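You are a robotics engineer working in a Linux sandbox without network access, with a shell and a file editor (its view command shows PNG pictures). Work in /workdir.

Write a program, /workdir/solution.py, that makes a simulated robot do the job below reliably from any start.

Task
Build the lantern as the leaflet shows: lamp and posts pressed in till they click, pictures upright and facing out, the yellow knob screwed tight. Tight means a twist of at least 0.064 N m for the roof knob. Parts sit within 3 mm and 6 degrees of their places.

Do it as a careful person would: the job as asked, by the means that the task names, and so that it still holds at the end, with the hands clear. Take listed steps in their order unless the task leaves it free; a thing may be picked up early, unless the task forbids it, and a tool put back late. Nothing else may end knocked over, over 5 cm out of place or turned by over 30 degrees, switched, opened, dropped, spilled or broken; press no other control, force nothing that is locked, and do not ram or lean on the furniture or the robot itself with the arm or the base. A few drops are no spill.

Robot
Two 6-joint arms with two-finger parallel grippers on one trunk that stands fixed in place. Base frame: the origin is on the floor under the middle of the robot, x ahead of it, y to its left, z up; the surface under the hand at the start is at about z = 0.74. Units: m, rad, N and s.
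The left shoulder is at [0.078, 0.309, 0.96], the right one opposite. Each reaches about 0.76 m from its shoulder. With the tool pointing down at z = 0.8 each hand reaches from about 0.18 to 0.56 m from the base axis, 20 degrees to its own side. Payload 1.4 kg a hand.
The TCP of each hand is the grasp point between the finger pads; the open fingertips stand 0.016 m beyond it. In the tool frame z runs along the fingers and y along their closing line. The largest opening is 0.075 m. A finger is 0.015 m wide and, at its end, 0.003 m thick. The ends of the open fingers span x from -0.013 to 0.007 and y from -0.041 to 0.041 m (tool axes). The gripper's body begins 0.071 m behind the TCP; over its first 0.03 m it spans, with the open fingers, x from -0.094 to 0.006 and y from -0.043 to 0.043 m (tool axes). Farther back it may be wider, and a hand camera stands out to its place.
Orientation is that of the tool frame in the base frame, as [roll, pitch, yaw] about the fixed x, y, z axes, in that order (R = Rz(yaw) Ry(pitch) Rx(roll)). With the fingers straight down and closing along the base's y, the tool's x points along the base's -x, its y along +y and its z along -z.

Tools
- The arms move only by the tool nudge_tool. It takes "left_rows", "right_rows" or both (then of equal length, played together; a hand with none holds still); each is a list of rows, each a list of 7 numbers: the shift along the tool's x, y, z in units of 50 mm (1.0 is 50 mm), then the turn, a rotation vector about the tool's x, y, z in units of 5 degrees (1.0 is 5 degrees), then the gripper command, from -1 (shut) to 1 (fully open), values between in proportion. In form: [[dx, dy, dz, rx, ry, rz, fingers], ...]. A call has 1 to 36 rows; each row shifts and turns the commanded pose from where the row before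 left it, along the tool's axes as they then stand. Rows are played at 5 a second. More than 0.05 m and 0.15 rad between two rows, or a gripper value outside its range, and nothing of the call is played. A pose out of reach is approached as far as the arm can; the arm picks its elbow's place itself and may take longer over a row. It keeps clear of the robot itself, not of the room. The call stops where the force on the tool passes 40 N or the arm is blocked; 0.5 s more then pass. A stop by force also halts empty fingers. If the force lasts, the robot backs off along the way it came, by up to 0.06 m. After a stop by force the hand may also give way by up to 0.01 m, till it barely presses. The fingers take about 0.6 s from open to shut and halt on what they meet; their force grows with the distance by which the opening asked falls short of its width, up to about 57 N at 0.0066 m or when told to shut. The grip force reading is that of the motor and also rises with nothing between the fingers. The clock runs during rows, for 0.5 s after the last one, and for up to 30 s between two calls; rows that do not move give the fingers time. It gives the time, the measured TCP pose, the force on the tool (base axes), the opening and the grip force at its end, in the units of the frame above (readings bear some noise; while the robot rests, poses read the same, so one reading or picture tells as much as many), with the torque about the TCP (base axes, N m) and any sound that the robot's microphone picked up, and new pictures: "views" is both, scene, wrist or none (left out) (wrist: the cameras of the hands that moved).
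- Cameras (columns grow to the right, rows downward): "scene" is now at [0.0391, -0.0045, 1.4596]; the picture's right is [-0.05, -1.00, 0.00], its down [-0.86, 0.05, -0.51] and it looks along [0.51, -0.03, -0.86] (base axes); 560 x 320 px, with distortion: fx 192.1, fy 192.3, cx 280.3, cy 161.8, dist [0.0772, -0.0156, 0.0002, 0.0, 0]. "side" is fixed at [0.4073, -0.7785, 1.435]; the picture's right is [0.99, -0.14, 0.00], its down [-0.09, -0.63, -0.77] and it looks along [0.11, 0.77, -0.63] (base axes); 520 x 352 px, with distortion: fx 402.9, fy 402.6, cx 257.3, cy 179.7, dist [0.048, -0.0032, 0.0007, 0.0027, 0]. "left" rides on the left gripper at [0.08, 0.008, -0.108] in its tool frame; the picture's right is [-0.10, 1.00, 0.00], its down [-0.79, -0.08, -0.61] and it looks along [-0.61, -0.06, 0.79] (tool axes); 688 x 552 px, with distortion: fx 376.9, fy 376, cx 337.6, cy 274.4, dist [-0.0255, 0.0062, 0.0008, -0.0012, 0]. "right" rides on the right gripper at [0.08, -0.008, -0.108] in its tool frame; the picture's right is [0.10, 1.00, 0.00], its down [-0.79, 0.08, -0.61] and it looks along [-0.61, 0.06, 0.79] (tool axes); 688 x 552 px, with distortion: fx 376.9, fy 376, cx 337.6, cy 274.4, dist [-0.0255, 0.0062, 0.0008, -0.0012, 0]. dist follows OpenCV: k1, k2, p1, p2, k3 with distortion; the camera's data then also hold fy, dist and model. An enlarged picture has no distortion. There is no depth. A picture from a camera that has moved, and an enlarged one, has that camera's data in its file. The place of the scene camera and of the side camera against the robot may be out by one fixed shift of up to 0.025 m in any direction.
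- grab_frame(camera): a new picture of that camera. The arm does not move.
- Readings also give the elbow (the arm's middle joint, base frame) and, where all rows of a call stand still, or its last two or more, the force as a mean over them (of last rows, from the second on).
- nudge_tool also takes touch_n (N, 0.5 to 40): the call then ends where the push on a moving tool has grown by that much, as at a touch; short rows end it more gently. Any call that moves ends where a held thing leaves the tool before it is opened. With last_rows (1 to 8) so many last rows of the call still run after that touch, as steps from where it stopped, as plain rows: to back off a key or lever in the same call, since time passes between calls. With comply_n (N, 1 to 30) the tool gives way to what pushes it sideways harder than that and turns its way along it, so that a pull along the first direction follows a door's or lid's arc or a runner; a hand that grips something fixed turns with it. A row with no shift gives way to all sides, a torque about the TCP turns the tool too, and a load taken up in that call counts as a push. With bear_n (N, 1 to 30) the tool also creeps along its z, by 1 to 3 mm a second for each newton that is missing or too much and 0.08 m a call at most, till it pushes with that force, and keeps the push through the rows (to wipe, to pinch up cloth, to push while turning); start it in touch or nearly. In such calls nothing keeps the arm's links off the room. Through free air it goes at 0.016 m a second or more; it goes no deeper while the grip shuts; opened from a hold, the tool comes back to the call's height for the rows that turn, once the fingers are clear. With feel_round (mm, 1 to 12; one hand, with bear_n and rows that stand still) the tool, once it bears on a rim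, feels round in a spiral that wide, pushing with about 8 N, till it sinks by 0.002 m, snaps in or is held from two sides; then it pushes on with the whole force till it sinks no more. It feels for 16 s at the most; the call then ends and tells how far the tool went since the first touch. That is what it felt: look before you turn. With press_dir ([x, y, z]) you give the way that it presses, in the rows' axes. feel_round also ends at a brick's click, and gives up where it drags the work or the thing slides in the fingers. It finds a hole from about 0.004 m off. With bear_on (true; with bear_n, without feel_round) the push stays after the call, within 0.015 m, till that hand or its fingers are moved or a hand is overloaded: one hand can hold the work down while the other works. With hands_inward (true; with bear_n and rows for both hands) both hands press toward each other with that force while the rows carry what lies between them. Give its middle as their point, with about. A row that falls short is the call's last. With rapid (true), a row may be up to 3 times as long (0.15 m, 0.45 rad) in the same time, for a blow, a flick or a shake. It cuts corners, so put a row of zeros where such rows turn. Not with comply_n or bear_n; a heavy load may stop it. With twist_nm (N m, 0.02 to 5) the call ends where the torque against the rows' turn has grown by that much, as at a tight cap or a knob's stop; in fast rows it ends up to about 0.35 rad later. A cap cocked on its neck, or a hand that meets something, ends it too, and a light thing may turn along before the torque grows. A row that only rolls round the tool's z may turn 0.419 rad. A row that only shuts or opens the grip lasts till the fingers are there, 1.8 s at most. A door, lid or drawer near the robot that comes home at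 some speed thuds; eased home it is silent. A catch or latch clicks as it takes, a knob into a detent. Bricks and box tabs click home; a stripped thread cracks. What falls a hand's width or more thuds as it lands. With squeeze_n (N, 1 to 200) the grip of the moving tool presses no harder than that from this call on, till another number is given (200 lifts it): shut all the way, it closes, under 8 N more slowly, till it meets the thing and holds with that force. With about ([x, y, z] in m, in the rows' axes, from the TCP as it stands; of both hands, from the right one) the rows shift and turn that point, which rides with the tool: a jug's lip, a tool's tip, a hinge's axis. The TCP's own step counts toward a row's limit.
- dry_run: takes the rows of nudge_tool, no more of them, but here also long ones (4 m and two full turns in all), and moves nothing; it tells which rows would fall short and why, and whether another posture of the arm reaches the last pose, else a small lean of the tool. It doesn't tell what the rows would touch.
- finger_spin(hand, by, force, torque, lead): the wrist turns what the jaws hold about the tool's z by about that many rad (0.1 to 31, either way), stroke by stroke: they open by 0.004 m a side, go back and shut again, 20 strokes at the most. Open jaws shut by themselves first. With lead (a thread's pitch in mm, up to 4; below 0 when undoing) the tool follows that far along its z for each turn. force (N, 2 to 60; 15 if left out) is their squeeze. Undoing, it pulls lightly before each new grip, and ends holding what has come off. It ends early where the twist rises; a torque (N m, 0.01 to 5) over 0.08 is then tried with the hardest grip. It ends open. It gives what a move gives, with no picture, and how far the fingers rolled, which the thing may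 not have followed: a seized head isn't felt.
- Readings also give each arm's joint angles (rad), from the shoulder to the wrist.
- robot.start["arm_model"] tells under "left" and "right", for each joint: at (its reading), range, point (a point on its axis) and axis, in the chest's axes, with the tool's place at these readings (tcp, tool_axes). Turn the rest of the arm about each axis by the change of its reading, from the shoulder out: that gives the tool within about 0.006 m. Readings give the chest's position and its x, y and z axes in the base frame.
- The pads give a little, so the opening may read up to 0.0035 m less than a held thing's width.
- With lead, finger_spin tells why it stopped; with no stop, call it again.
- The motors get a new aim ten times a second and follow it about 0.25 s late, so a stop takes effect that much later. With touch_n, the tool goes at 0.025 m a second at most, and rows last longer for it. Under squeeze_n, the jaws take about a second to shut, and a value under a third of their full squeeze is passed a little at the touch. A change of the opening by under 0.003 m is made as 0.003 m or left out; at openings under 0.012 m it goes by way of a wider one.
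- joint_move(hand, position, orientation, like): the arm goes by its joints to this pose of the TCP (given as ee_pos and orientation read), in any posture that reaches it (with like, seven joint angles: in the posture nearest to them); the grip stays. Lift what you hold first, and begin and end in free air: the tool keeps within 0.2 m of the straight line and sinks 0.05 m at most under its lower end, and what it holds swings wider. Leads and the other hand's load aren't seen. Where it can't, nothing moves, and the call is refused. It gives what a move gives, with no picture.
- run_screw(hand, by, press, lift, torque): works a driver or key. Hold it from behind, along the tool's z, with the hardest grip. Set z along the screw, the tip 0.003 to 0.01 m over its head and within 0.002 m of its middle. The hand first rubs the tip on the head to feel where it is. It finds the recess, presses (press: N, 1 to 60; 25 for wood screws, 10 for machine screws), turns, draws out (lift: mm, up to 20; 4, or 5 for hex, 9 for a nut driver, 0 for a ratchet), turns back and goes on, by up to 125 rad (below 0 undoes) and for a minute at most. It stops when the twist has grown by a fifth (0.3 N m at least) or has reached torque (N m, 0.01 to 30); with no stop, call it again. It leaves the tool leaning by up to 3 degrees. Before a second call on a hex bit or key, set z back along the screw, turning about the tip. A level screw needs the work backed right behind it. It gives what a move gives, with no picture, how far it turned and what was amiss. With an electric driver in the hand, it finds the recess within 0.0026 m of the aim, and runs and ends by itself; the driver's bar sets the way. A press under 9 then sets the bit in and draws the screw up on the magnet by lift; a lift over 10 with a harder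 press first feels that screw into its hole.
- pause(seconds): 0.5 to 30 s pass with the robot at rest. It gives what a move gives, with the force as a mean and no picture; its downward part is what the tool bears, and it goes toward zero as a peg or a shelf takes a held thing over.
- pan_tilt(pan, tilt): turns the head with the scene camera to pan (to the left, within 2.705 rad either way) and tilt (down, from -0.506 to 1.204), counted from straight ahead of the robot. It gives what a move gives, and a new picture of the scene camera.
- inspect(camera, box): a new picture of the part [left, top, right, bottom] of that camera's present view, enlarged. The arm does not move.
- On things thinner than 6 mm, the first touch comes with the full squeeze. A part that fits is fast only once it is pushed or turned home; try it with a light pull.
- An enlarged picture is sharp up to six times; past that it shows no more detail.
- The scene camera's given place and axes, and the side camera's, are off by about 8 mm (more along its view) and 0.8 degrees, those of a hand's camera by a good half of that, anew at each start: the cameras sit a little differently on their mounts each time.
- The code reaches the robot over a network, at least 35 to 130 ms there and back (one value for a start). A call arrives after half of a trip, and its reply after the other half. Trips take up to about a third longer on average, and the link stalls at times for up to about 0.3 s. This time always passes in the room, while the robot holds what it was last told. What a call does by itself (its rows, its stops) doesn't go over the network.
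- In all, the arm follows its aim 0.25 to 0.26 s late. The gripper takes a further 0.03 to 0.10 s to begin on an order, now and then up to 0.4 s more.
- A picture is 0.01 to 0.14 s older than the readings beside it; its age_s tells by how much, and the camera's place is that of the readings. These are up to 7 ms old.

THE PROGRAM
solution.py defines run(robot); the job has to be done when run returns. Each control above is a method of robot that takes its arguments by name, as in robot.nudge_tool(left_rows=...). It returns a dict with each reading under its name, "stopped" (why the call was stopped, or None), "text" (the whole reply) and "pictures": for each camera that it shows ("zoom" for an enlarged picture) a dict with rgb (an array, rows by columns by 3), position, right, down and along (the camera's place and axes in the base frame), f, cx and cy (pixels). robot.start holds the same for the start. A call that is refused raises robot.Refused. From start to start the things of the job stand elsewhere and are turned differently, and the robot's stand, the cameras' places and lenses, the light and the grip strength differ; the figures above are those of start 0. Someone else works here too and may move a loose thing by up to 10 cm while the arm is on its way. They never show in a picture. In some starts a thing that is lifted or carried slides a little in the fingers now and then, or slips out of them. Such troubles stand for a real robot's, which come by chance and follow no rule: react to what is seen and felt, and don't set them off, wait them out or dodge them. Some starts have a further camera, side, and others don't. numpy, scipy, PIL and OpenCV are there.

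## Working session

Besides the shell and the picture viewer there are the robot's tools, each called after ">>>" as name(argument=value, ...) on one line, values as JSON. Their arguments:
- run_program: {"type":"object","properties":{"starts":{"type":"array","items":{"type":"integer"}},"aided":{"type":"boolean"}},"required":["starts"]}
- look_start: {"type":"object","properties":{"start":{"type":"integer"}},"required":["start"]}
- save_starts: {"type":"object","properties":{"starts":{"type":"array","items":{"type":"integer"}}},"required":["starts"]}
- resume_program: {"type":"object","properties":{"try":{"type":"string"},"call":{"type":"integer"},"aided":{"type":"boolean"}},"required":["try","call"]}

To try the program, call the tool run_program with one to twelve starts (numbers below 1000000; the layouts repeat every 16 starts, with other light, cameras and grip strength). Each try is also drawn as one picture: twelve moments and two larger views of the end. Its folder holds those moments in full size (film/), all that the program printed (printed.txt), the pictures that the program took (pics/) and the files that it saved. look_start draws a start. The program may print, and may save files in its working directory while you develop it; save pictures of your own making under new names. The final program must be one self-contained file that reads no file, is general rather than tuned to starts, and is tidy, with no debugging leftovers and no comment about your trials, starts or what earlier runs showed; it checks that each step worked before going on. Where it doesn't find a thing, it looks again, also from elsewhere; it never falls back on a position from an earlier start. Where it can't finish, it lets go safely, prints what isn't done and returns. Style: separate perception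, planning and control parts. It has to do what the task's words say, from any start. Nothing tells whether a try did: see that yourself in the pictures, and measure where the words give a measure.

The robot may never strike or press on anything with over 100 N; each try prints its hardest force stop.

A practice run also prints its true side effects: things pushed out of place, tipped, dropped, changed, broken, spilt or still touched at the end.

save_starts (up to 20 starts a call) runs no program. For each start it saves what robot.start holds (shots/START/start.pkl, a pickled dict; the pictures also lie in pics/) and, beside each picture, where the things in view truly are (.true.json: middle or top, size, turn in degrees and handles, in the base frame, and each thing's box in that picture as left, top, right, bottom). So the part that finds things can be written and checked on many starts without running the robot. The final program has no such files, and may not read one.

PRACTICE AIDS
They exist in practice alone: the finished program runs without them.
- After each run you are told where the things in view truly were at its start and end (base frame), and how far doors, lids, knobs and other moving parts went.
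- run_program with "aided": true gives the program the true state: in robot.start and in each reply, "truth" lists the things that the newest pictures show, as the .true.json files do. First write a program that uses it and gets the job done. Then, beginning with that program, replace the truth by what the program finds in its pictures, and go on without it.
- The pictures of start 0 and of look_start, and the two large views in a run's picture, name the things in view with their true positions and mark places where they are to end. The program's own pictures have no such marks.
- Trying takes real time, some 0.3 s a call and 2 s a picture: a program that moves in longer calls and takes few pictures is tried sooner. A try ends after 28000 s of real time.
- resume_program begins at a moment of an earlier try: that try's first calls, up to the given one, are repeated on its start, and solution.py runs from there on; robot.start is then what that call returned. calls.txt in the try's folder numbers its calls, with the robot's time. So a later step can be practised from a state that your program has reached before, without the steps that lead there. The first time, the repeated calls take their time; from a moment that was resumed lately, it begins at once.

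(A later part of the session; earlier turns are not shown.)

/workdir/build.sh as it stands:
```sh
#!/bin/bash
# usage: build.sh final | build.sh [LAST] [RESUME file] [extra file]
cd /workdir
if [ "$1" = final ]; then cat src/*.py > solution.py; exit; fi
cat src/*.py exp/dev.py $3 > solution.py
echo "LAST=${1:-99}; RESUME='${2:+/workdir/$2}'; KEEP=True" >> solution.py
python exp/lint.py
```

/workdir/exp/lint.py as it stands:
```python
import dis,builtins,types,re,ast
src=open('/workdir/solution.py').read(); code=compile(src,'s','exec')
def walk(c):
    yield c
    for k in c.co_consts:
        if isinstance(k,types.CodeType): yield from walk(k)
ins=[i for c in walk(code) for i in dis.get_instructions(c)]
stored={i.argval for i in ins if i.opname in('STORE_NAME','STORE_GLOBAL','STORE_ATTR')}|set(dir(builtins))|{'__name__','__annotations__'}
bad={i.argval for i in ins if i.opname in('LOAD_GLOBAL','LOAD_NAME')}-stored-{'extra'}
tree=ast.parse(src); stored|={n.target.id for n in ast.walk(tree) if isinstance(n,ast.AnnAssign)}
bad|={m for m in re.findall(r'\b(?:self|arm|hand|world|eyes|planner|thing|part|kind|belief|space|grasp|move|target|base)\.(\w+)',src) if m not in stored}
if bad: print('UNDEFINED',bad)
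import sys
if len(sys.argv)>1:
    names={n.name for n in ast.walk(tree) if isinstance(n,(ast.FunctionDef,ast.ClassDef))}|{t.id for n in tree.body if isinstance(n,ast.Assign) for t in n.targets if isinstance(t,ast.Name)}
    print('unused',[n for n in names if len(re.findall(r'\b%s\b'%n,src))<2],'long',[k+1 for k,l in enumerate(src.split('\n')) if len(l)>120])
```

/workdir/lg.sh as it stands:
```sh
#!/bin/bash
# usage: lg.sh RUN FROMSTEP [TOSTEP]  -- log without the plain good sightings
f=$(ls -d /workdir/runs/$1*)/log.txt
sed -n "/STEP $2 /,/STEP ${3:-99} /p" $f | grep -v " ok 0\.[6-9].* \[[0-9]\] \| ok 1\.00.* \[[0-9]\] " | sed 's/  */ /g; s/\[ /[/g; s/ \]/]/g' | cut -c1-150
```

>>> run_program(starts=[39,48,49,51,52,58,59,41,53,54])

```text
start 39: the program ran to its end; ended at 1640 s after 741 calls; force stops 0; side effects: none; picture: runs/042_start39/film.png
truly, at the start (base frame, m): lantern base middle [0.422, -0.003, 0.753], turned -107.0 degrees; picture panel middle [0.45, -0.18, 0.789], turned -90.0 degrees; picture panel middle [0.51, -0.18, 0.789], turned -90.0 degrees; picture panel middle [0.45, -0.29, 0.789], turned -90.0 degrees; picture panel middle [0.51, -0.29, 0.789], turned -90.0 degrees; lantern roof middle [0.339, -0.241, 0.772], turned 157.0 degrees; corner post middle [0.48, 0.295, 0.798], turned -90.0 degrees; corner post middle [0.48, 0.245, 0.798], turned -90.0 degrees; corner post middle [0.48, 0.195, 0.798], turned -90.0 degrees; corner post middle [0.48, 0.145, 0.798], turned -90.0 degrees; candle lamp middle [0.489, 0.383, 0.758], turned -135.0 degrees; roof knob middle [0.536, 0.079, 0.752], turned 80.0 degrees
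truly, at the end (base frame, m): lantern base middle [0.288, -0.068, 0.753], turned 180.0 degrees; picture panel middle [0.289, -0.025, 0.811], turned 180.0 degrees; picture panel middle [0.33, -0.068, 0.811], turned 90.0 degrees; picture panel middle [0.246, -0.068, 0.811], turned -90.0 degrees; picture panel middle [0.288, -0.109, 0.811], turned 0.0 degrees; lantern roof middle [0.288, -0.068, 0.883], turned 89.0 degrees; corner post middle [0.246, -0.11, 0.806], turned -179.0 degrees; corner post middle [0.33, -0.026, 0.806], turned 179.0 degrees; corner post middle [0.246, -0.026, 0.806], turned 180.0 degrees; corner post middle [0.33, -0.11, 0.806], turned -90.0 degrees; candle lamp middle [0.288, -0.068, 0.783], turned 90.0 degrees; roof knob middle [0.288, -0.068, 0.921], turned -31.0 degrees; cap block middle [0.37, -0.78, 0.755], turned -90.0 degrees
Setback: a part was moved while the arms were being checked
Setback: test drop of the post
Setback: test drop of the knob
END real 2481s cpu 72s

start 48: the program ran to its end; ended at 1525 s after 695 calls; force stops 0; side effects: none; picture: runs/042_start48/film.png
truly, at the start (base frame, m): lantern base middle [0.39, -0.094, 0.753], turned 53.0 degrees; picture panel middle [0.5, -0.28, 0.789], turned -90.0 degrees; picture panel middle [0.56, -0.28, 0.789], turned -90.0 degrees; picture panel middle [0.5, -0.39, 0.789], turned -90.0 degrees; picture panel middle [0.56, -0.39, 0.789], turned -90.0 degrees; lantern roof middle [0.356, -0.31, 0.772], turned -94.0 degrees; corner post middle [0.53, 0.195, 0.798], turned -90.0 degrees; corner post middle [0.53, 0.145, 0.798], turned -90.0 degrees; corner post middle [0.53, 0.095, 0.798], turned -90.0 degrees; corner post middle [0.53, 0.045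, 0.798], turned -90.0 degrees; candle lamp middle [0.374, 0.146, 0.758], turned -130.0 degrees; roof knob middle [0.608, 0.269, 0.752], turned 148.0 degrees; leaflet middle [0.73, -0.107, 0.873], turned -74.0 degrees
truly, at the end (base frame, m): lantern base middle [0.295, -0.081, 0.753], turned 89.0 degrees; picture panel middle [0.253, -0.08, 0.811], turned -92.0 degrees; picture panel middle [0.296, -0.039, 0.811], turned 178.0 degrees; picture panel middle [0.294, -0.123, 0.811], turned -1.0 degrees; picture panel middle [0.337, -0.082, 0.811], turned 88.0 degrees; lantern roof middle [0.295, -0.081, 0.883], turned -2.0 degrees; corner post middle [0.336, -0.124, 0.806], turned -1.0 degrees; corner post middle [0.252, -0.122, 0.806], turned 180.0 degrees; corner post middle [0.338, -0.04, 0.806], turned 178.0 degrees; corner post middle [0.254, -0.038, 0.806], turned 179.0 degrees; candle lamp middle [0.295, -0.081, 0.783], turned 178.0 degrees; roof knob middle [0.295, -0.081, 0.921], turned 136.0 degrees
Setback: test drop of the post
Setback: test drop of the knob
END real 2327s cpu 60s

start 49: the program ran to its end; ended at 1895 s after 905 calls; force stops 0; side effects: none; picture: runs/042_start49/film.png
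truly, at the start (base frame, m): lantern base middle [0.391, 0.0, 0.753], turned 72.0 degrees; picture panel middle [0.45, -0.18, 0.789], turned -90.0 degrees; picture panel middle [0.51, -0.18, 0.789], turned -90.0 degrees; picture panel middle [0.45, -0.29, 0.789], turned -90.0 degrees; picture panel middle [0.51, -0.29, 0.789], turned -90.0 degrees; lantern roof middle [0.321, -0.195, 0.772], turned 72.0 degrees; corner post middle [0.48, 0.295, 0.798], turned -90.0 degrees; corner post middle [0.48, 0.245, 0.798], turned -90.0 degrees; corner post middle [0.48, 0.195, 0.798], turned -90.0 degrees; corner post middle [0.48, 0.145, 0.798], turned -90.0 degrees; candle lamp middle [0.417, 0.344, 0.758], turned -90.0 degrees; roof knob middle [0.547, 0.167, 0.752], turned 44.0 degrees; leaflet middle [0.695, -0.129, 0.873], turned -76.0 degrees
truly, at the end (base frame, m): lantern base middle [0.292, -0.067, 0.753], turned 0.0 degrees; picture panel middle [0.292, -0.025, 0.811], turned 180.0 degrees; picture panel middle [0.334, -0.067, 0.811], turned 89.0 degrees; picture panel middle [0.25, -0.067, 0.811], turned -91.0 degrees; picture panel middle [0.292, -0.109, 0.811], turned -1.0 degrees; lantern roof middle [0.292, -0.067, 0.883], turned 89.0 degrees; corner post middle [0.249, -0.109, 0.806], turned -180.0 degrees; corner post middle [0.334, -0.025, 0.806], turned -178.0 degrees; corner post middle [0.25, -0.025, 0.806], turned -179.0 degrees; corner post middle [0.333, -0.109, 0.806], turned 1.0 degrees; candle lamp middle [0.292, -0.067, 0.783], turned 89.0 degrees; roof knob middle [0.292, -0.067, 0.921], turned -147.0 degrees; cap block middle [0.37, -0.78, 0.755], turned -90.0 degrees
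Setback: test drop of the lamp
Setback: the lamp is not where it was
Setback: the lamp is not where it was
Setback: the lamp is not where it was
Setback: the lamp is not where it was
Setback: test drop of the post
Setback: test drop of the knob
END real 2778s cpu 91s

start 51: the program ran to its end; ended at 951 s after 387 calls; force stops 0; side effects: none; picture: runs/042_start51/film.png
truly, at the start (base frame, m): lantern base middle [0.367, 0.247, 0.753], turned -93.0 degrees; picture panel middle [0.45, -0.28, 0.789], turned -90.0 degrees; picture panel middle [0.51, -0.28, 0.789], turned -90.0 degrees; picture panel middle [0.45, -0.39, 0.789], turned -90.0 degrees; picture panel middle [0.51, -0.39, 0.789], turned -90.0 degrees; lantern roof middle [0.321, -0.218, 0.772], turned -103.0 degrees; corner post middle [0.48, 0.195, 0.798], turned -90.0 degrees; corner post middle [0.48, 0.145, 0.798], turned -90.0 degrees; corner post middle [0.48, 0.095, 0.798], turned -90.0 degrees; corner post middle [0.48, 0.045, 0.798], turned -90.0 degrees; candle lamp middle [0.498, -0.096, 0.758], turned -29.0 degrees; roof knob middle [0.573, 0.2, 0.752], turned 122.0 degrees
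truly, at the end (base frame, m): lantern base middle [0.367, 0.247, 0.753], turned -93.0 degrees; picture panel middle [0.45, -0.28, 0.789], turned -90.0 degrees; picture panel middle [0.51, -0.28, 0.789], turned -90.0 degrees; picture panel middle [0.45, -0.39, 0.789], turned -90.0 degrees; picture panel middle [0.51, -0.39, 0.789], turned -90.0 degrees; lantern roof middle [0.321, -0.218, 0.772], turned -103.0 degrees; corner post middle [0.48, 0.195, 0.798], turned -90.0 degrees; corner post middle [0.48, 0.145, 0.798], turned -90.0 degrees; corner post middle [0.48, 0.095, 0.798], turned -90.0 degrees; corner post middle [0.48, 0.045, 0.798], turned -90.0 degrees; candle lamp middle [0.385, 0.213, 0.79], turned 73.0 degrees; roof knob middle [0.573, 0.2, 0.752], turned 122.0 degrees
Setback: test drop of the lamp
Setback: the lamp is nowhere to be seen
Setback: the lamp is nowhere to be seen
Setback: the lamp is nowhere to be seen
Setback: the lamp is nowhere to be seen
Setback: the lamp is nowhere to be seen
Setback: the lamp is nowhere to be seen
Setback: the lamp is nowhere to be seen
GAVE UP the lamp
END real 1184s cpu 169s

start 52: the program ran to its end; ended at 1519 s after 703 calls; force stops 0; side effects: none; picture: runs/042_start52/film.png
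truly, at the start (base frame, m): lantern base middle [0.463, -0.048, 0.753], turned -108.0 degrees; picture panel middle [0.45, -0.23, 0.789], turned -90.0 degrees; picture panel middle [0.51, -0.23, 0.789], turned -90.0 degrees; picture panel middle [0.45, -0.34, 0.789], turned -90.0 degrees; picture panel middle [0.51, -0.34, 0.789], turned -90.0 degrees; lantern roof middle [0.297, -0.314, 0.772], turned -150.0 degrees; corner post middle [0.48, 0.245, 0.798], turned -90.0 degrees; corner post middle [0.48, 0.195, 0.798], turned -90.0 degrees; corner post middle [0.48, 0.145, 0.798], turned -90.0 degrees; corner post middle [0.48, 0.095, 0.798], turned -90.0 degrees; candle lamp middle [0.374, 0.312, 0.758], turned 142.0 degrees; roof knob middle [0.282, -0.07, 0.752], turned -121.0 degrees; leaflet middle [0.698, 0.043, 0.873], turned -79.0 degrees
truly, at the end (base frame, m): lantern base middle [0.289, -0.079, 0.753], turned -180.0 degrees; picture panel middle [0.247, -0.079, 0.811], turned -90.0 degrees; picture panel middle [0.289, -0.121, 0.811], turned 0.0 degrees; picture panel middle [0.331, -0.079, 0.811], turned 90.0 degrees; picture panel middle [0.289, -0.037, 0.811], turned 180.0 degrees; lantern roof middle [0.289, -0.079, 0.883], turned -90.0 degrees; corner post middle [0.331, -0.121, 0.806], turned -180.0 degrees; corner post middle [0.247, -0.121, 0.806], turned 180.0 degrees; corner post middle [0.331, -0.037, 0.806], turned 180.0 degrees; corner post middle [0.247, -0.037, 0.806], turned -90.0 degrees; candle lamp middle [0.289, -0.079, 0.783], turned 179.0 degrees; roof knob middle [0.289, -0.079, 0.921], turned 45.0 degrees
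Setback: test drop of the lamp
Setback: test drop of the knob
Setback: test drop of the post
END real 2274s cpu 66s

start 58: the program ran to its end; ended at 1566 s after 705 calls; force stops 0; side effects: none; picture: runs/042_start58/film.png
truly, at the start (base frame, m): lantern base middle [0.383, -0.105, 0.753], turned 32.0 degrees; picture panel middle [0.5, -0.23, 0.789], turned -90.0 degrees; picture panel middle [0.56, -0.23, 0.789], turned -90.0 degrees; picture panel middle [0.5, -0.34, 0.789], turned -90.0 degrees; picture panel middle [0.56, -0.34, 0.789], turned -90.0 degrees; lantern roof middle [0.362, -0.361, 0.772], turned 134.0 degrees; corner post middle [0.53, 0.245, 0.798], turned -90.0 degrees; corner post middle [0.53, 0.195, 0.798], turned -90.0 degrees; corner post middle [0.53, 0.145, 0.798], turned -90.0 degrees; corner post middle [0.53, 0.095, 0.798], turned -90.0 degrees; candle lamp middle [0.566, 0.017, 0.758], turned 177.0 degrees; roof knob middle [0.404, 0.228, 0.752], turned 44.0 degrees; cap block middle [0.42, -0.83, 0.755], turned -90.0 degrees
truly, at the end (base frame, m): lantern base middle [0.313, -0.088, 0.753], turned -91.0 degrees; picture panel middle [0.271, -0.088, 0.811], turned -91.0 degrees; picture panel middle [0.313, -0.046, 0.811], turned 179.0 degrees; picture panel middle [0.313, -0.131, 0.811], turned -1.0 degrees; picture panel middle [0.355, -0.088, 0.811], turned 90.0 degrees; lantern roof middle [0.313, -0.088, 0.883], turned 89.0 degrees; corner post middle [0.271, -0.13, 0.806], turned 180.0 degrees; corner post middle [0.356, -0.047, 0.806], turned 180.0 degrees; corner post middle [0.272, -0.046, 0.806], turned 179.0 degrees; corner post middle [0.355, -0.131, 0.806], turned 90.0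 degrees; candle lamp middle [0.313, -0.088, 0.783], turned -1.0 degrees; roof knob middle [0.313, -0.088, 0.921], turned -177.0 degrees
Setback: test drop of the post
Setback: test drop of the knob
END real 2360s cpu 64s

start 59: the program ran to its end; ended at 1902 s after 888 calls; force stops 0; side effects: none; picture: runs/042_start59/film.png
truly, at the start (base frame, m): lantern base middle [0.475, -0.212, 0.753], turned 42.0 degrees; picture panel middle [0.45, -0.38, 0.789], turned -90.0 degrees; picture panel middle [0.51, -0.38, 0.789], turned -90.0 degrees; picture panel middle [0.45, -0.49, 0.789], turned -90.0 degrees; picture panel middle [0.51, -0.49, 0.789], turned -90.0 degrees; lantern roof middle [0.314, -0.46, 0.772], turned -147.0 degrees; corner post middle [0.48, 0.095, 0.798], turned -90.0 degrees; corner post middle [0.48, 0.045, 0.798], turned -90.0 degrees; corner post middle [0.48, -0.005, 0.798], turned -90.0 degrees; corner post middle [0.48, -0.055, 0.798], turned -90.0 degrees; candle lamp middle [0.271, -0.21, 0.758], turned -17.0 degrees; roof knob middle [0.273, -0.064, 0.752], turned -30.0 degrees
truly, at the end (base frame, m): lantern base middle [0.273, -0.072, 0.753], turned 178.0 degrees; picture panel middle [0.315, -0.074, 0.811], turned 88.0 degrees; picture panel middle [0.231, -0.07, 0.811], turned -92.0 degrees; picture panel middle [0.272, -0.115, 0.811], turned -2.0 degrees; picture panel middle [0.275, -0.03, 0.811], turned 178.0 degrees; lantern roof middle [0.274, -0.072, 0.883], turned -92.0 degrees; corner post middle [0.233, -0.029, 0.806], turned 179.0 degrees; corner post middle [0.23, -0.113, 0.806], turned 178.0 degrees; corner post middle [0.317, -0.032, 0.806], turned -2.0 degrees; corner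 post middle [0.314, -0.116, 0.806], turned 177.0 degrees; candle lamp middle [0.273, -0.072, 0.783], turned 88.0 degrees; roof knob middle [0.274, -0.072, 0.921], turned 87.0 degrees
Setback: test drop of the lamp
Setback: the knob is not where it was
Setback: the grip on the knob failed
Setback: the grip on the knob failed
Setback: test drop of the knob
Setback: test drop of the post
END real 2859s cpu 149s

start 41: the program ran to its end; ended at 1857 s after 810 calls; force stops 0; side effects: none; picture: runs/042_start41/film.png
truly, at the start (base frame, m): lantern base middle [0.308, 0.043, 0.753], turned -23.0 degrees; picture panel middle [0.45, -0.18, 0.789], turned -90.0 degrees; picture panel middle [0.51, -0.18, 0.789], turned -90.0 degrees; picture panel middle [0.45, -0.29, 0.789], turned -90.0 degrees; picture panel middle [0.51, -0.29, 0.789], turned -90.0 degrees; lantern roof middle [0.315, -0.209, 0.772], turned -117.0 degrees; corner post middle [0.48, 0.295, 0.798], turned -90.0 degrees; corner post middle [0.48, 0.245, 0.798], turned -90.0 degrees; corner post middle [0.48, 0.195, 0.798], turned -90.0 degrees; corner post middle [0.48, 0.145, 0.798], turned -90.0 degrees; candle lamp middle [0.583, 0.38, 0.758], turned -85.0 degrees; roof knob middle [0.576, 0.308, 0.752], turned -37.0 degrees; cap block middle [0.37, -0.78, 0.755], turned -90.0 degrees
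truly, at the end (base frame, m): lantern base middle [0.286, -0.08, 0.753], turned 90.0 degrees; picture panel middle [0.244, -0.08, 0.811], turned -90.0 degrees; picture panel middle [0.286, -0.038, 0.811], turned 180.0 degrees; picture panel middle [0.286, -0.123, 0.811], turned 0.0 degrees; picture panel middle [0.328, -0.081, 0.811], turned 90.0 degrees; lantern roof middle [0.286, -0.08, 0.883], turned 179.0 degrees; corner post middle [0.328, -0.122, 0.806], turned 180.0 degrees; corner post middle [0.244, -0.122, 0.806], turned 180.0 degrees; corner post middle [0.328, -0.038, 0.806], turned 90.0 degrees; corner post middle [0.244, -0.038, 0.806], turned -179.0 degrees; candle lamp middle [0.286, -0.08, 0.783], turned -1.0 degrees; roof knob middle [0.286, -0.08, 0.921], turned 132.0 degrees; cap block middle [0.37, -0.78, 0.755], turned -90.0 degrees
Setback: the lamp is not where it was
Setback: test drop of the lamp
Setback: test drop of the post
Setback: test drop of the knob
END real 2655s cpu 128s

start 53: the program ran to its end; ended at 1739 s after 791 calls; force stops 0; side effects: none; picture: runs/042_start53/film.png
truly, at the start (base frame, m): lantern base middle [0.447, -0.018, 0.753], turned -25.0 degrees; picture panel middle [0.45, -0.18, 0.789], turned -90.0 degrees; picture panel middle [0.51, -0.18, 0.789], turned -90.0 degrees; picture panel middle [0.45, -0.29, 0.789], turned -90.0 degrees; picture panel middle [0.51, -0.29, 0.789], turned -90.0 degrees; lantern roof middle [0.317, -0.261, 0.772], turned 121.0 degrees; corner post middle [0.48, 0.295, 0.798], turned -90.0 degrees; corner post middle [0.48, 0.245, 0.798], turned -90.0 degrees; corner post middle [0.48, 0.195, 0.798], turned -90.0 degrees; corner post middle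 [0.48, 0.145, 0.798], turned -90.0 degrees; candle lamp middle [0.318, 0.328, 0.758], turned 127.0 degrees; roof knob middle [0.553, 0.22, 0.752], turned 58.0 degrees; leaflet middle [0.731, -0.057, 0.873], turned -100.0 degrees
truly, at the end (base frame, m): lantern base middle [0.27, -0.054, 0.753], turned 81.0 degrees; picture panel middle [0.276, -0.012, 0.811], turned 171.0 degrees; picture panel middle [0.312, -0.06, 0.811], turned 81.0 degrees; picture panel middle [0.229, -0.048, 0.811], turned -99.0 degrees; picture panel middle [0.265, -0.095, 0.811], turned -9.0 degrees; lantern roof middle [0.271, -0.053, 0.883], turned -99.0 degrees; corner post middle [0.223, -0.089, 0.806], turned 172.0 degrees; corner post middle [0.306, -0.102, 0.806], turned -9.0 degrees; corner post middle [0.318, -0.018, 0.806], turned 172.0 degrees; corner post middle [0.235, -0.006, 0.806], turned 171.0 degrees; candle lamp middle [0.27, -0.054, 0.783], turned 172.0 degrees; roof knob middle [0.271, -0.053, 0.921], turned 111.0 degrees; cap block middle [0.37, -0.78, 0.755], turned -90.0 degrees
Setback: test drop of the lamp
Setback: test drop of the post
Setback: test drop of the knob
END real 2645s cpu 78s

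start 54: the program ran to its end; ended at 1856 s after 866 calls; force stops 0; side effects: none; picture: runs/042_start54/film.png
truly, at the start (base frame, m): lantern base middle [0.489, -0.047, 0.753], turned -81.0 degrees; picture panel middle [0.5, -0.23, 0.789], turned -90.0 degrees; picture panel middle [0.56, -0.23, 0.789], turned -90.0 degrees; picture panel middle [0.5, -0.34, 0.789], turned -90.0 degrees; picture panel middle [0.56, -0.34, 0.789], turned -90.0 degrees; lantern roof middle [0.361, -0.308, 0.772], turned 60.0 degrees; corner post middle [0.53, 0.245, 0.798], turned -90.0 degrees; corner post middle [0.53, 0.195, 0.798], turned -90.0 degrees; corner post middle [0.53, 0.145, 0.798], turned -90.0 degrees; corner post middle [0.53, 0.095, 0.798], turned -90.0 degrees; candle lamp middle [0.353, 0.312, 0.758], turned -111.0 degrees; roof knob middle [0.331, -0.109, 0.752], turned -93.0 degrees; cap block middle [0.42, -0.83, 0.755], turned -90.0 degrees
truly, at the end (base frame, m): lantern base middle [0.304, -0.094, 0.753], turned -90.0 degrees; picture panel middle [0.262, -0.095, 0.811], turned -90.0 degrees; picture panel middle [0.304, -0.053, 0.811], turned 180.0 degrees; picture panel middle [0.304, -0.136, 0.811], turned 0.0 degrees; picture panel middle [0.346, -0.095, 0.811], turned 90.0 degrees; lantern roof middle [0.304, -0.094, 0.883], turned 0.0 degrees; corner post middle [0.346, -0.136, 0.806], turned -179.0 degrees; corner post middle [0.346, -0.052, 0.806], turned -180.0 degrees; corner post middle [0.262, -0.052, 0.806], turned -180.0 degrees; corner post middle [0.262, -0.136, 0.806], turned 0.0 degrees; candle lamp middle [0.304, -0.094, 0.783], turned 91.0 degrees; roof knob middle [0.368, -0.185, 0.75],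 turned -1.0 degrees
Setback: test drop of the lamp
Setback: test drop of the post
Setback: test drop of the knob
Setback: the grip on the knob failed
Setback: the grip on the knob failed
Setback: the grip on the knob failed
Setback: the grip on the knob failed
Setback: the grip on the knob failed
Setback: the grip on the knob failed
Setback: the grip on the knob failed
GAVE UP the knob
END real 2415s cpu 169s
```

```bash
cd /workdir && ./build.sh >/dev/null; ./lg.sh 042_start54 14 | head -70; echo; ./lg.sh 042_start59 4 5 | head -70
```

```text
[627] STEP 14 the knob real 1748s
[629] v310 scene knob NOT SEEN 0.00/0 [] [0. 0. 0.] [0. 0. 0.]
[629] PLAN knob from [346. -498. 752.5] right w25 c=0.8 tilt -47 yaw 30 -> [340. -510. 740.] 0.6s
[634] settle [1.8 1.6] [-1.6 0.4 -1.2] [0.4 0.1 -0.5]
[636] settle [0.6] [1. 0.7 1.] [0.1 -0.1 0.]
[638] settle [0.8] [0.4 0.7 -0.7] [0. -0.2 -0.2]
[640] closed 25.2 
[642] hold w 25.2 [0. -0. 0.1 -0.4 -0.1 0.] [True]
[645] hold w 25.2 [0. 0. -0.1 0.3 -0.2 -0.5] [True]
[646] settle [2.] [-1.5 2.6 -0.3] [0.2 0.5 0.1]
[654] PLAN knob from [397.8 -347.7 757.3] right w25 c=1.4 tilt 0 yaw 60 -> [308.5 -96. 904.5] 0.2s
[659] settle [1.1] [-1.1 1.3 0.7] [0.3 0.4 1.1]
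[661] settle [0.4] [0.1 0.3 -1.1] [0.2 -0.1 0.1]
[664] settle [1.7 0.6] [0.4 0.4 0.] [0.1 0. 0.1]
[666] closed 24.1 
[668] hold w 24.1 [0.1 -0.1 -0.2 -0.2 0.3 -0.] [True]
[669] INJECTED DROP knob [388.9 -237. 953.5]
[670] >> nudge_tool ['heard: thud']
[672] closed 0.0 
[672] SETBACK test drop of the knob
[677] SEARCH knob
[683] v322 find right knob 0.98/160 [372.2 -186.4 751.6] yaw 9 tilt 110
[687] v324 scene knob NOT SEEN 0.77/21 [] [0. -0. 0.] [-0.5 -0.3 -0.5]
[687] PLAN knob from [371.7 -186.7 750.6] right w25 c=3.8 tilt 10 yaw 2 -> [390. -382. 752.3] STAGE 11.8s
[691] settle [0.9] [-1.3 1.5 0.2] [-0.2 -0.1 0.7]
[693] settle [0.5] [0. -0.5 -0.5] [-0.1 0.1 -0.1]
[696] closed 27.4 
[697] SETBACK the grip on the knob failed
[702] SEARCH knob
[708] v327 find right knob 0.93/176 [371.9 -187.2 753.5] yaw 17 tilt 111
[712] v329 scene knob NOT SEEN 0.63/15 [] [0.7 1.1 0.] [0.3 0. 0.2]
[712] PLAN knob from [371.2 -185.7 750.7] right w25 c=4.2 tilt 10 yaw 2 -> [390. -382. 752.3] STAGE 12.4s
[717] settle [2.] [-1.2 -0.4 -1.2] [-0.1 0.2 0.2]
[721] settle [1.4 1.6 0.9] [0.6 0.6 -0.9] [-0.1 -0.1 0.4]
[724] closed 27.8 
[725] SETBACK the grip on the knob failed
[730] SEARCH knob
[736] v332 find right knob 0.97/149 [373.1 -183.3 752.6] yaw 20 tilt 110
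[740] v334 scene knob NOT SEEN 0.43/8 [] [-0.4 -0.2 -0.] [-0. -0. -0.]
[740] PLAN knob from [372.5 -182.2 750.6] right w25 c=5.1 tilt 10 yaw 3 -> [390. -382. 752.3] STAGE 13.4s
[745] settle [1.8] [-2. 0.2 -0.4] [-0.1 0.5 0.6]
[748] settle [1.2 0.8] [0.7 -0.3 1.4] [0. -0.2 0.3]
[750] settle [0.8] [-0.1 -0.8 0.5] [-0. 0.1 0.4]
[752] closed 27.4 
[753] SETBACK the grip on the knob failed
[759] SEARCH knob
[765] v337 find right knob 0.99/152 [372.6 -182.1 750.2] yaw 8 tilt 110
[769] v339 scene knob NOT SEEN 0.50/4 [] [0.1 -0.4 0.1] [0.2 0.1 0.1]
[769] PLAN knob from [372.6 -182.5 750.5] right w25 c=6.5 tilt 11 yaw 3 -> [390. -382. 752.3] STAGE 14.2s
[774] settle [1.2] [0.4 1.9 1.7] [0.1 -0.2 0.5]
[776] settle [0.4] [-0.4 -0.4 -0.3] [-0. 0.2 0.2]
[779] closed 27.4 
[780] SETBACK the grip on the knob failed
[786] SEARCH knob
[792] v342 find right knob 0.99/159 [372.6 -182.8 751.] yaw -1 tilt 110
[796] v344 scene knob NOT SEEN 0.44/5 [] [-0.3 0.1 -0.1] [0. 0. -0.]
[796] PLAN knob from [372.5 -182.9 750.5] right w25 c=8.7 tilt 10 yaw 3 -> [390. -382. 752.3] STAGE 15.1s
[801] settle [1.5] [-1.5 0.2 -1.1] [-0.3 0.2 0.6]
[804] settle [2.2 0.9] [0.7 0.4 0.4] [0.2 -0.5 0.2]
[807] closed 27.8 
[808] SETBACK the grip on the knob failed
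[814] SEARCH knob
[820] v347 find right knob 0.98/147 [373.4 -181.9 752.5] yaw 30 tilt 110
[824] v349 scene knob NOT SEEN 0.00/0 [] [-0. -0. 0.] [0. 0. 0.]
[824] PLAN knob from [372.8 -181.1 750.6] right w25 c=11.4 tilt 10 yaw 4 -> [390. -382. 752.3] STAGE 13.5s
[830] settle [3.3 1.3] [1.1 0.7 1.4] [0.1 -0.1 0.4]
[832] settle [0.9] [-0.7 0.7 -1.7] [0. -0. 0.3]
[835] closed 27.4 
[836] SETBACK the grip on the knob failed
[842] SEARCH knob

[174] STEP 4 the base real 393s
[180] PLAN knob from [268. -66. 752.5] right w25 c=0.6 tilt 15 yaw -30 -> [304. -259.6 752.3] 1.0s
[183] v082 right knob NOT SEEN 0.00/0 [] [0. 0. 0.] [0. 0. 0.]
[184] v083 right knob NOT SEEN 0.00/0 [] [0. 0. 0.] [0. 0. 0.]
[184] SETBACK the knob is not where it was
[192] v086 find scene knob 0.93/150 [209.4 -56.1 750.2] yaw -81 tilt 89
[195] PLAN knob from [208.9 -55.9 752.4] right w34 c=6.0 tilt 30 yaw 61 -> [299.6 -276. 752.3] STAGE 23.3s
[199] settle [0.3] [-1.4 0.9 0.4] [0. 0. -0.1]
[203] settle [1.5 1.2 0.2] [-0.2 -0. 0.9] [-0. 0.2 -0.2]
[206] closed 36.3 
[207] SETBACK the grip on the knob failed
[211] v092 scene base NOT SEEN 0.49/81 [] [-0. -0.2 -0.] [0. 0. -0.1]
[214] v093 find scene base 0.91/250 [466.8 -217.2 763.3] yaw 42 tilt 0
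[217] v095 find scene knob 0.91/147 [209.2 -58.3 749.6] yaw -17 tilt 89
[220] PLAN knob from [208.5 -58. 752.4] right w34 c=6.1 tilt 30 yaw 61 -> [299.6 -276. 752.3] STAGE 23.8s
[224] settle [0.6] [-1.3 0. 1.2] [-0.1 0. 0.3]
[226] settle [0.5] [0.4 -0.3 0.1] [0.1 0. -0.1]
[229] closed 36.3 
[230] SETBACK the grip on the knob failed
[234] v101 scene base NOT SEEN 0.50/89 [] [0. -0.1 -0.1] [0. 0.1 -0.]
[237] v102 find scene base 0.91/252 [467. -216.5 763.4] yaw 42 tilt 0
[240] v104 find scene knob 0.88/139 [209.5 -57.6 750.4] yaw 16 tilt 89
[243] PLAN knob from [209. -57.5 752.4] right w34 c=5.9 tilt 30 yaw 74 -> [298. -270. 752.3] STAGE 25.4s
[248] settle [1.8 1.1] [0.8 -0.7 0.] [-0. -0.1 -0.5]
[251] settle [0.4 0.7] [-0.7 -0. -0.1] [-0.1 0.2 0.3]
[254] closed 33.2 
[256] hold w 33.2 [0.4 -0.4 0.1 0.6 -0.1 -0.6] [True]
[257] INJECTED DROP knob [239.5 -85.1 787.6]
[260] closed 0.0 
[260] SETBACK test drop of the knob
[265] v111 scene base NOT SEEN 0.00/0 [] [0. 0. 0.] [0. 0. 0.]
[266] v112 scene roof ok 1.00/153 [29] [-0.4 0.4 -0.2] [-0.8 -0.4 0.]
[269] v113 find scene knob 0.90/146 [262.4 -82.3 749.7] yaw -27 tilt 89
[272] PLAN knob from [261.6 -81.9 752.4] right w25 c=0.9 tilt 14 yaw -22 -> [304. -259.6 752.3] 1.2s
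[276] settle [1.] [-0.4 1.2 2.] [-0.1 -0.3 0.7]
[278] settle [0.2] [0. 0.1 -0.1] [0. -0.2 0.]
[281] closed 24.8 
[283] hold w 24.8 [0.2 -0.1 -0. -0.3 0.2 0.2] [True]
[285] hold w 24.8 [0. -0. -0. -0.3 0. -0.] [True]
[286] settle [0.7] [-0.6 -0.1 -0.1] [0.1 0.1 0.]
[292] PLAN lamp from [466.9 -217.2 783.] right w38 c=0.7 tilt -0 yaw -78 -> [270. -80. 766.] 0.2s
[297] settle [0.9 1.2] [-1.1 -0.4 -2.1] [0.3 0.5 -0.3]
[301] settle [1.2 1.8 0.2] [-0.2 -0. -0.5] [0.3 -0.1 -0.4]
[304] closed 36.9 
[309] hold w 36.9 [-0. 0. -0. 0. 0. -0.] [True]
[310] settle [1.4] [-2. -0.1 -1.7] [-0.3 0.3 0.3]
[317] v130 scene roof NOT SEEN 0.00/0 [] [0. 0. 0.] [0. 0. 0.]
[318] v131 scene knob NOT SEEN 1.00/16 [] [-0.2 0.2 -0.1] [-0. -0. -0.1]
[318] STEP 5 post 1 real 811s
```

```bash
cd /workdir && cat src/h_arm.py
```

```text
# ---------------------------------------------------------------- control

STIFFNESS = np.array([80, 80, 80, 9, 9, 9.0])
RUN_UP = np.array([10, 10, 10, 10, 0, 0]) * 1e-3
HINGES = np.array([0, 1, 1, 1, 0, 0])
GRAIN = np.repeat([1e-4, 1e-3], 3)
WIDEST = 75


class Friction:
    """How far each joint's aim has to lead the joint: a bias, and a band that turns with its way."""

    SCATTER = np.array([1, 2, 2.5, 3, 3, 3]) * 1e-3

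    def __init__(self):
        self.values = np.c_[np.zeros(6), np.array([4, 12, 6, 7, 9, 7]) * 1e-3]
        self.P = np.tile(np.diag([0.01, 0.004]) ** 2, (6, 1, 1))

    def lead(self, way):
        return self.values[:, 0] + way * self.values[:, 1]

    def learn(self, way, lead, travel):
        h = np.c_[np.ones(6), way]
        Ph = np.einsum('jab,jb->ja', self.P, h) * (way != 0)[:, None]
        gain = Ph / ((Ph * h).sum(1) + self.SCATTER ** 2)[:, None]
        self.values += gain * (lead - self.lead(way))[:, None]
        self.P -= gain[:, :, None] * Ph[:, None, :]
        self.P += np.diag([0.001 + 0.003 * min(travel / 0.3, 1), 0.0003]) ** 2 * (way != 0)[:, None, None]


class Arm:
    """Moves one hand to true poses, leading its soft joints by what they lag."""

    def __init__(self, robot, world, hand):
        self.robot, self.world, self.hand = robot, world, hand
        self.side, self.chain = hand.side, hand.chain
        self.friction = Friction()
        self.way = np.zeros(6)
        self.grip, self.shut_width = 1.0, 0.0
        self.aim = self.part = None

    def sense(self, reply):
        """Takes in the readings; joint angles and tool pose together are finer than either."""
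        q = np.delete(reply[self.side + '_joint angles'], 2)
        R = Rotation.from_euler('xyz', reply[self.side + '_orientation']).as_matrix()
        T = self.chain.forward(q)
        weight = np.repeat([4.0, 0.6], 3)
        miss = np.r_[reply[self.side + '_ee_pos'] - T[:3, 3], rotvec(R @ T[:3, :3].T)] * weight
        rows = self.chain.jacobian(q) * weight[:, None]
        q = q + np.linalg.solve(rows.T @ rows + np.eye(6), rows.T @ miss)
        self.hand.arrive(q, self.way.copy(), reply[self.side + '_width'])
        for sound in re.findall('snap|click|pop', str(reply.get('heard'))) if self.part else ():
            self.part.clicked = sound != 'pop'
            self.part.fitted &= self.part.clicked

    def take_over(self, reply):
        """Commands the pose that the hand is in, so that later rows start from a known aim."""
        self.sense(reply)
        self.aim = self.chain.forward(self.hand.q + self.friction.lead(0))
        angles = Rotation.from_matrix(self.aim[:3, :3]).as_euler('xyz')
        with suppress(self.robot.Refused):
            self.sense(self.robot.joint_move(hand=self.side, position=self.aim[:3, 3].tolist(),
                                             orientation=angles.tolist()))

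    def send(self, aims, **options):
        """Plays these commanded poses, in rows as fine as the robot takes them; returns the last reply."""
        steps = []
        for a, b in zip([self.aim] + aims, aims):
            n = int(max(norm(part) for part in (twist(inv(a) @ b) / spread(48, 8)).reshape(2, 3))) + 1
            steps += [blend(a, b, (k + 1) / n) for k in range(n)]
        for first in range(0, len(steps), 36):
            rows, aim = [], self.aim
            for step in steps[first:first + 36]:
                row = (twist(inv(aim) @ step) / GRAIN).round() * GRAIN
                rows.append((row / spread(50, 5)).tolist() + [self.grip])
                aim = aim @ untwist(row)
            reply = self.robot.nudge_tool(**{self.side + '_rows': rows}, **options)
            self.aim = aim
            self.sense(reply)
            if reply['stopped'] or 'out of reach' in reply['text']:
                self.take_over(reply)
                raise Setback('the %s arm was stopped: %s' % (self.side, reply['stopped'] or 'out of reach'))

    def ease(self, aim):
        self.hand.bear(1)
        self.send([blend(self.aim, aim, s) for s in (0.3, 0.7, 0.93, 1)])

    def lag(self):
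        aim = self.chain.inverse(self.aim)
        return self.friction.lead(self.way) if aim is None else aim - self.hand.q

    def weight(self):
        return sum(thing.kind.weight for thing in self.world.with_riders(self.hand))

    def burden(self, q, press=0.0):
        """The lead that bears the weight of what the hand carries, and presses down with a force."""
        return (self.weight() - press) * self.chain.jacobian(q)[2] / STIFFNESS

    def lead(self, q, moving, press=0.0):
        aim = q + self.friction.lead(self.way * moving) + self.burden(q, press)
        return self.chain.forward(np.clip(aim, self.chain.range[:, 0] + 0.01, self.chain.range[:, 1] - 0.01))

    def glide(self, postures, free=True, press=0.0, **options):
        """Moves through these postures, one for each row; in free air it learns the lag."""
        last = self.hand.q
        travel = abs(np.array(postures) - last).max(0)
        aims = []
        for q in postures:
            self.way = np.clip(self.way + (q - last) / 0.002, -1, 1)
            aims.append(self.lead(q, travel > 0, press))
            last = q
        self.hand.bear(self.weight() / 6 if free else 1)
        self.send(aims + aims[-1:], **options)
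        if free:
            if norm(self.chain.forward(last)[:3, 3] - self.chain.forward(self.hand.q)[:3, 3]) > 0.04:
                self.relax()
                raise Setback('the %s arm met something' % self.side)
            self.friction.learn(self.way * (travel > 0), self.lag() - self.burden(last), travel.max())

    def follow(self, *legs, pace=1.0, free=True):
        """Moves through each leg's postures, easing in and out."""
        postures = [self.hand.q]
        for leg in legs:
            path = np.vstack([np.linspace(a, b, 6) for a, b in zip(postures[-1:] + leg, leg)])
            tools = [self.chain.forward(q) for q in path]
            steps = np.array([twist(inv(a) @ b) / spread(30, 6) for a, b in zip(tools, tools[1:])])
            run = np.r_[0, np.linalg.norm(steps.reshape(-1, 2, 3), axis=2).max(1).cumsum()] / pace
            postures += [np.array([np.interp(run[-1] * s * s * (3 - 2 * s), run, joint) for joint in path.T])
                         for s in np.linspace(0, 1, int(1.4 * run[-1]) + 4)[1:]]
        self.glide(postures[1:], free)

    def posture(self, T):
        q = self.hand.inverse(T)
        if q is None or self.chain.room(q) < -0.01:
            raise Setback('out of the %s arm\'s reach' % self.side)
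        return q

    def straight(self, start, goal):
        n = int(distance_between(start, goal) / 0.008) + 1
        return [self.posture(blend(start, goal, (k + 1) / n)) for k in range(n)]

    def line(self, T, **how):
        self.follow(self.straight(self.hand.T, T), **how)

    def rise(self, height):
        """Goes straight up, as far as the arm allows."""
        space = Space(self.world, self.hand)
        while height > 5 * MM and space.room(self.hand.inverse(raised(self.hand.T, height))) < 0:
            height -= 3 * MM
        self.line(raised(self.hand.T, height), pace=0.4)

    def load(self):
        """Points on whatever the hand carries, in its frame."""
        back = inv(self.hand.T)
        return np.vstack([np.zeros((0, 3))] + [apply(back @ thing.T, thing.kind.skin)
                                               for thing in self.world.with_riders(self.hand)])

    def travel(self, q, margin=15 * MM):
        space = Space(self.world, self.hand, self.world.with_riders(self.hand))
        self.follow(space.route(self.hand.q, q, self.hand.width / MM, self.load(), margin))

    def upward(self, T):
        """How the joints turn for each metre that the tool rises from T."""
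        return (self.posture(T) - self.posture(raised(T, -MM))) / MM * HINGES

    def settle(self, T, tolerance, point=PAD, tries=6):
        """Comes down to T until this point of the tool stands true: always alike, so that friction repeats."""
        up = self.upward(T) * 10 * MM
        up = np.copysign(np.maximum(abs(up), RUN_UP), up + 0.0)
        weight = np.repeat([1.0, 0.02], 3)
        for attempt in range(tries):
            here = self.hand.T
            miss = np.r_[apply(T, point) - apply(here, point), rotvec(T @ inv(here))]
            askew = attempt < 3 and norm(miss[3:] * (1, 1, 1.4)) > 0.8 * DEG + 10 * tolerance
            if askew or norm(miss[:2]) > 5 * MM or abs(miss[2]) > 15 * MM:
                goal = self.posture(T)
            elif norm(miss[:3] * (1, 1, 0.4)) > tolerance:
                rows = self.hand.jacobian(point) * weight[:, None] * (RUN_UP > 0)
                goal = self.hand.q + np.linalg.lstsq(rows, miss * weight, rcond=None)[0] * (RUN_UP > 0)
            else:
                return
            self.glide([(self.hand.q + goal + up) / 2] + [goal + up * s * s for s in np.linspace(1, 0, 11)])

    def sink(self, depth):
        """Goes on down slowly from where it settled."""
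        aim, step = self.hand.q + self.lag(), self.upward(self.hand.T)
        self.hand.bear(1)
        self.send([self.chain.forward(aim - step * s) for s in np.linspace(0, depth, int(abs(depth) / MM) + 3)[1:]])

    def push(self, force, point):
        """Presses down at a point of the tool, whatever the joints' friction takes."""
        self.ease(self.lead(self.hand.q - force * self.hand.jacobian(point)[2] / STIFFNESS, HINGES))

    def wiggle(self, T, point):
        """Bears down while a point of the tool circles and rocks about its place at T."""
        pivot = pose(apply(T, point))
        sways = [spread(3, 4) * np.sin(a / 4) * (np.cos(a), np.sin(a), 0, 0, 0, np.sin(1.5 * a))
                 for a in np.linspace(0, 4 * np.pi, 33)]
        self.glide([self.posture(pivot @ untwist(sway) @ inv(pivot) @ T) for sway in sways], free=False, press=5.0)

    def turn(self, tools):
        """Turns a screw cap through these tool poses, bearing on it; tells whether it began to resist."""
        try:
            self.glide([self.posture(T) for T in tools], free=False, press=3.0, twist_nm=0.15)
        except Setback as stop:
            if 'torque' not in str(stop):
                raise
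            return True
        return False

    def wring(self, torque):
        """Bears down and twists clockwise about the fingers' middle; tells how much of the torque is resisted."""
        rate = np.linalg.solve(self.hand.jacobian(np.zeros(3)), np.r_[0, 0, 0, -EZ])
        self.way = np.sign(rate) * (abs(rate) > 0.02)
        self.ease(self.lead(self.hand.q + rate * torque / (STIFFNESS @ rate ** 2), 1, press=8.0))
        return rate @ (STIFFNESS * (self.lag() - self.friction.lead(self.way) - self.burden(self.hand.q, 8.0)))

    def relax(self):
        """Stops pressing on anything."""
        self.ease(self.chain.forward(self.hand.q + self.friction.lead(0)))

    def open(self, mm):
        grip = 2 * min(mm, WIDEST) / WIDEST - 1
        if grip != self.grip:
            self.grip = grip
            self.send([self.aim] * 2)

    def close(self, *forces):
        """Shuts with each of these forces in turn; tells the opening in mm."""
        self.grip = -1.0
        for force in forces:
            self.send([self.aim] * 2, squeeze_n=force)
        self.shut_width = self.hand.width
        return self.hand.width / MM

    def holds(self):
        return self.grip == -1 and self.hand.width > 0.55 * self.shut_width

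    def withdraw(self):
        """Parks without knowing the room: in and up first, then round to the side."""
        bearing = np.arctan2(*(self.hand.T[:3, 3] - self.chain.foot)[1::-1])
        self.follow([self.posture(parking(self.hand, bearing))], [self.posture(parking(self.hand))])

    def parked(self):
        return distance_between(self.hand.T, parking(self.hand)) < 0.04

    def park(self):
        if not self.parked():
            self.travel(self.posture(parking(self.hand)))
```

```bash
cd /workdir && sed -n '/INJECTED DROP lamp/,/STEP 4/p' runs/042_start49/log.txt | grep -v "scene base\|scene roof\|scene knob" | sed 's/  */ /g' | head -70; sed -n '/STEP 3/,/INJECTED/p' runs/042_start41/log.txt | grep -v "scene base\|scene roof\|scene knob" | sed 's/  */ /g' | head -30
```

```text
[66] INJECTED DROP lamp [331.8 356.3 793.4]
[69] closed 0.0 
[69] SETBACK test drop of the lamp
[76] v036 find scene lamp 0.87/56 [343.1 356.1 767.7] yaw -18 tilt 35
[81] v041 scene lamp ok 0.89/56 [0] [ 0. -0. 0.] [0. 0.1 0.2]
[84] v042 left lamp NOT SEEN 0.20/16 [] [-0.2 -0. -0.3] [ 1.7 -0.9 3.3]
[85] v043 left lamp NOT SEEN 0.22/20 [] [ 0. 1.5 -0.8] [ -2.3 2.3 -11.4]
[85] SETBACK the lamp is not where it was
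[91] v044 find scene lamp 0.87/56 [343.2 355.6 768. ] yaw -19 tilt 35
[96] v049 scene lamp ok 0.89/56 [0] [ 0.1 -0. 0. ] [0.1 0.1 0.3]
[98] v050 left lamp NOT SEEN 0.19/14 [] [-0.2 -0. -0.2] [-0.9 -0.6 -0.6]
[99] v051 left lamp NOT SEEN 0.23/20 [] [ 0. 1.7 -0.8] [ 4.6 -0.4 -3.2]
[99] SETBACK the lamp is not where it was
[105] v052 find scene lamp 0.87/56 [343.4 355.4 767.8] yaw -19 tilt 35
[110] v057 scene lamp ok 0.89/56 [0] [ 0.1 -0. 0. ] [0. 0.1 0.2]
[112] v058 left lamp NOT SEEN 0.25/17 [] [-0.1 0.3 -0.1] [-4.5 0.7 -6.3]
[113] v059 left lamp NOT SEEN 0.35/22 [] [ 0.7 1.9 -0.8] [ -3.5 1.9 -13.8]
[113] SETBACK the lamp is not where it was
[119] v060 find scene lamp 0.90/56 [343.5 355.2 767.7] yaw -19 tilt 35
[124] v065 scene lamp ok 0.89/56 [0] [ 0.1 -0. 0. ] [0. 0.1 0.2]
[126] v066 left lamp NOT SEEN 0.24/16 [] [0. 0.5 0.2] [-12.8 2.8 -19.6]
[127] v067 left lamp NOT SEEN 0.16/21 [] [-0.2 1.2 -0.1] [ -3.3 1.9 -15.2]
[127] SETBACK the lamp is not where it was
[133] v068 find scene lamp 0.89/62 [331.5 353.3 760.6] yaw 99 tilt 90
[139] v073 scene lamp ok 0.91/63 [0] [ 0. 0. -0.] [-0.4 -0.1 -0. ]
[141] v074 left lamp ok 1.00/78 [1] [-0.2 0.9 0.5] [0.7 0.4 0.1]
[142] PLAN lamp from [332.6 354.5 758.2] left w38 c=2.3 tilt 15 yaw 20 -> [330. 379. 758.2] STAGE 3.8s
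[145] v075 left lamp ok 0.97/73 [2] [-1.8 0.2 0.7] [ 0.4 0.7 -0.1]
[147] settle [1.5 0.7] [-0.3 -0.6 -0.3] [-0.2 -0.1 0.1]
[150] settle [1.7 0.9] [-0.8 -0.5 0.1] [-0.1 0.3 0.2]
[151] v076 left lamp ok 0.96/69 [2] [-1. 0. 0.7] [0.4 0.4 0.2]
[153] closed 36.7 
[155] v077 left lamp ok 0.82/46 [0] [-0. -0. 0.1] [ 0.9 0.5 -0.1]
[155] hold w 36.7 [ 0.1 -0.1 -0.2 -0.9 0.2 -0.2] [True]
[157] v078 left lamp ok 0.84/47 [0] [-0. 0. 0.] [ 0. 0.4 -0. ]
[157] hold w 36.7 [ 0. -0. -0.1 -0.3 -0. -0.1] [True]
[158] settle [0.7] [ 0.6 -0.3 0.7] [-0.1 -0.3 -0.4]
[163] v079 left lamp ok 0.94/71 [2] [ 0.2 -0.8 1.5] [-0.3 1. -0. ]
[167] v083 scene lamp ok 0.98/58 [1] [-0.1 0.5 0.1] [0.4 0. 0. ]
[171] v084 left lamp ok 0.98/81 [1] [0.1 0.9 0.1] [0.2 0.6 0. ]
[172] PLAN lamp from [330.7 362.3 758.4] left w38 c=1.3 tilt 35 yaw -90 -> [381.3 -3.7 765.9] 0.1s
[175] v085 left lamp ok 0.96/82 [2] [ 0.6 -0.3 1.6] [0.2 0.5 0.1]
[176] settle [0.4] [ 0.1 -0.1 0.4] [ 0. -0.1 0.1]
[179] settle [3.2 0.3] [0.2 0.2 0.4] [-0.1 -0. 0.1]
[180] v086 left lamp ok 0.89/75 [2] [-0.6 0.6 0.7] [0.2 0.2 0.1]
[182] closed 36.7 
[184] v087 left lamp ok 0.98/66 [1] [-0.1 0.2 0.5] [0. 1. 0.1]
[184] hold w 36.7 [ 0.3 0. -0.1 1. 0.1 0.5] [True]
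[186] v088 left lamp ok 0.85/57 [0] [ 0.2 -0.1 0.1] [-0.3 0. -0.3]
[186] v089 left base ok 0.97/193 [2] [-1.3 0.1 -0.9] [0. 0.1 0.1]
[186] watch [ 0.3 4.3 22.3 0.5 0.2 0. ] aside 4.4
[189] settle [0.9 1.2 0.5] [ 0.4 0.3 -0.3] [ 0.7 -0.8 -0.2]
[190] v090 left lamp ok 0.92/56 [0] [ 0.2 -0. 0.1] [-0.1 -0.2 -0. ]
[190] v091 left base ok 0.89/201 [2] [ 0.5 0.8 -0. ] [ 0. -0.1 0. ]
[190] watch [ 0. -0.6 11.8 0.9 -0.6 -0.3] aside 0.5
[192] push 3 [-1.2 -0.3 -0.7]
[193] push 5 [-2.8 0.9 -6.7]
[194] v092 left lamp ok 0.59/32 [2] [ 0.5 -0.4 0.3] [ 0. 0. -0.1]
[194] v093 left base ok 0.97/194 [3] [-3.5 -0.2 -1.1] [ 0.1 0.3 -0.1]
[194] watch [-0.5 -0.1 2. 1. 0. -0.8] aside 0.6
[198] v094 left base ok 1.00/112 [2] [-1. 0.8 0.4] [-0. -0. 0.]
[198] v095 left lamp ok 1.00/61 [1] [-0.8 0.4 -0.1] [ 0.2 0.4 -0.2]
[198] left True False [-0.2 0. 1.7 0.1 0.5 -0.1]
[198] PLAN lamp from [379.7 -2.6 784.5] right w38 c=0.7 tilt -1 yaw 131 -> [379.6 -2.5 767.5] 0.4s
[203] v096 right lamp ok 1.00/63 [1] [0.5 0.8 1.3] [-0. -0.3 0.4]
[205] settle [2.6 0.7] [ 0. -0.7 -0.1] [ 0.2 0.7 -0.6]
[208] settle [0.3 0.7] [-0.3 -0.7 -0.8] [-0.1 -0. 0.1]
[209] v097 right lamp ok 1.00/59 [1] [ 0.5 -1.1 0.3] [-0.2 -0.3 0.2]
[211] closed 36.7 
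[212] push 6 [-1.1 1.1 -1.6]
[38] STEP 3 the lamp real 107s
[43] v028 scene lamp ok 0.98/71 [0] [ 0.1 -0. -0.2] [0. 0.1 0.1]
[45] v029 left lamp NOT SEEN 0.00/0 [] [0. 0. 0.] [ 0. 0. -0.]
[46] v030 left lamp NOT SEEN 0.00/0 [] [0. 0. 0.] [-0. 0. 0.]
[46] SETBACK the lamp is not where it was
[52] v031 find scene lamp 1.00/75 [611.8 324.2 758.4] yaw 5 tilt 90
[58] v036 scene lamp ok 1.00/75 [0] [ 0.1 0. -0.2] [ 0.2 -0.7 0.1]
[60] v037 left lamp ok 1.00/86 [1] [1.6 2.1 1.1] [0.6 1.1 0.2]
[61] PLAN lamp from [611.7 325.2 758.1] left w38 c=4.3 tilt 15 yaw 102 -> [474.5 -2.2 758.2] STAGE 23.3s
[65] v038 left lamp ok 1.00/66 [1] [ 1.4 -0.1 0.3] [-0.1 -0.1 0.2]
[68] settle [1.6 3.6 1.2] [ 0.7 1. -1.9] [-0. -0.2 0.1]
[71] settle [1.5 1.3] [ 0.9 0.9 -0.1] [-0.1 -0.3 0.5]
[72] v039 left lamp ok 0.97/69 [21] [2.7 0.8 0. ] [ 0. -0.3 -1.1]
[74] settle [1.8 1.1] [-0. -1.1 -1.6] [-0.1 -0. 0.9]
[76] closed 36.9 
[78] v040 left lamp ok 0.88/47 [6] [ 0.8 0.5 -0.6] [ 0.5 0.6 -4.3]
[78] hold w 36.9 [-0.4 -0.4 0.3 -1.6 0.2 4.1] [True]
[80] INJECTED DROP lamp [483.1 -25.3 980.2]
```

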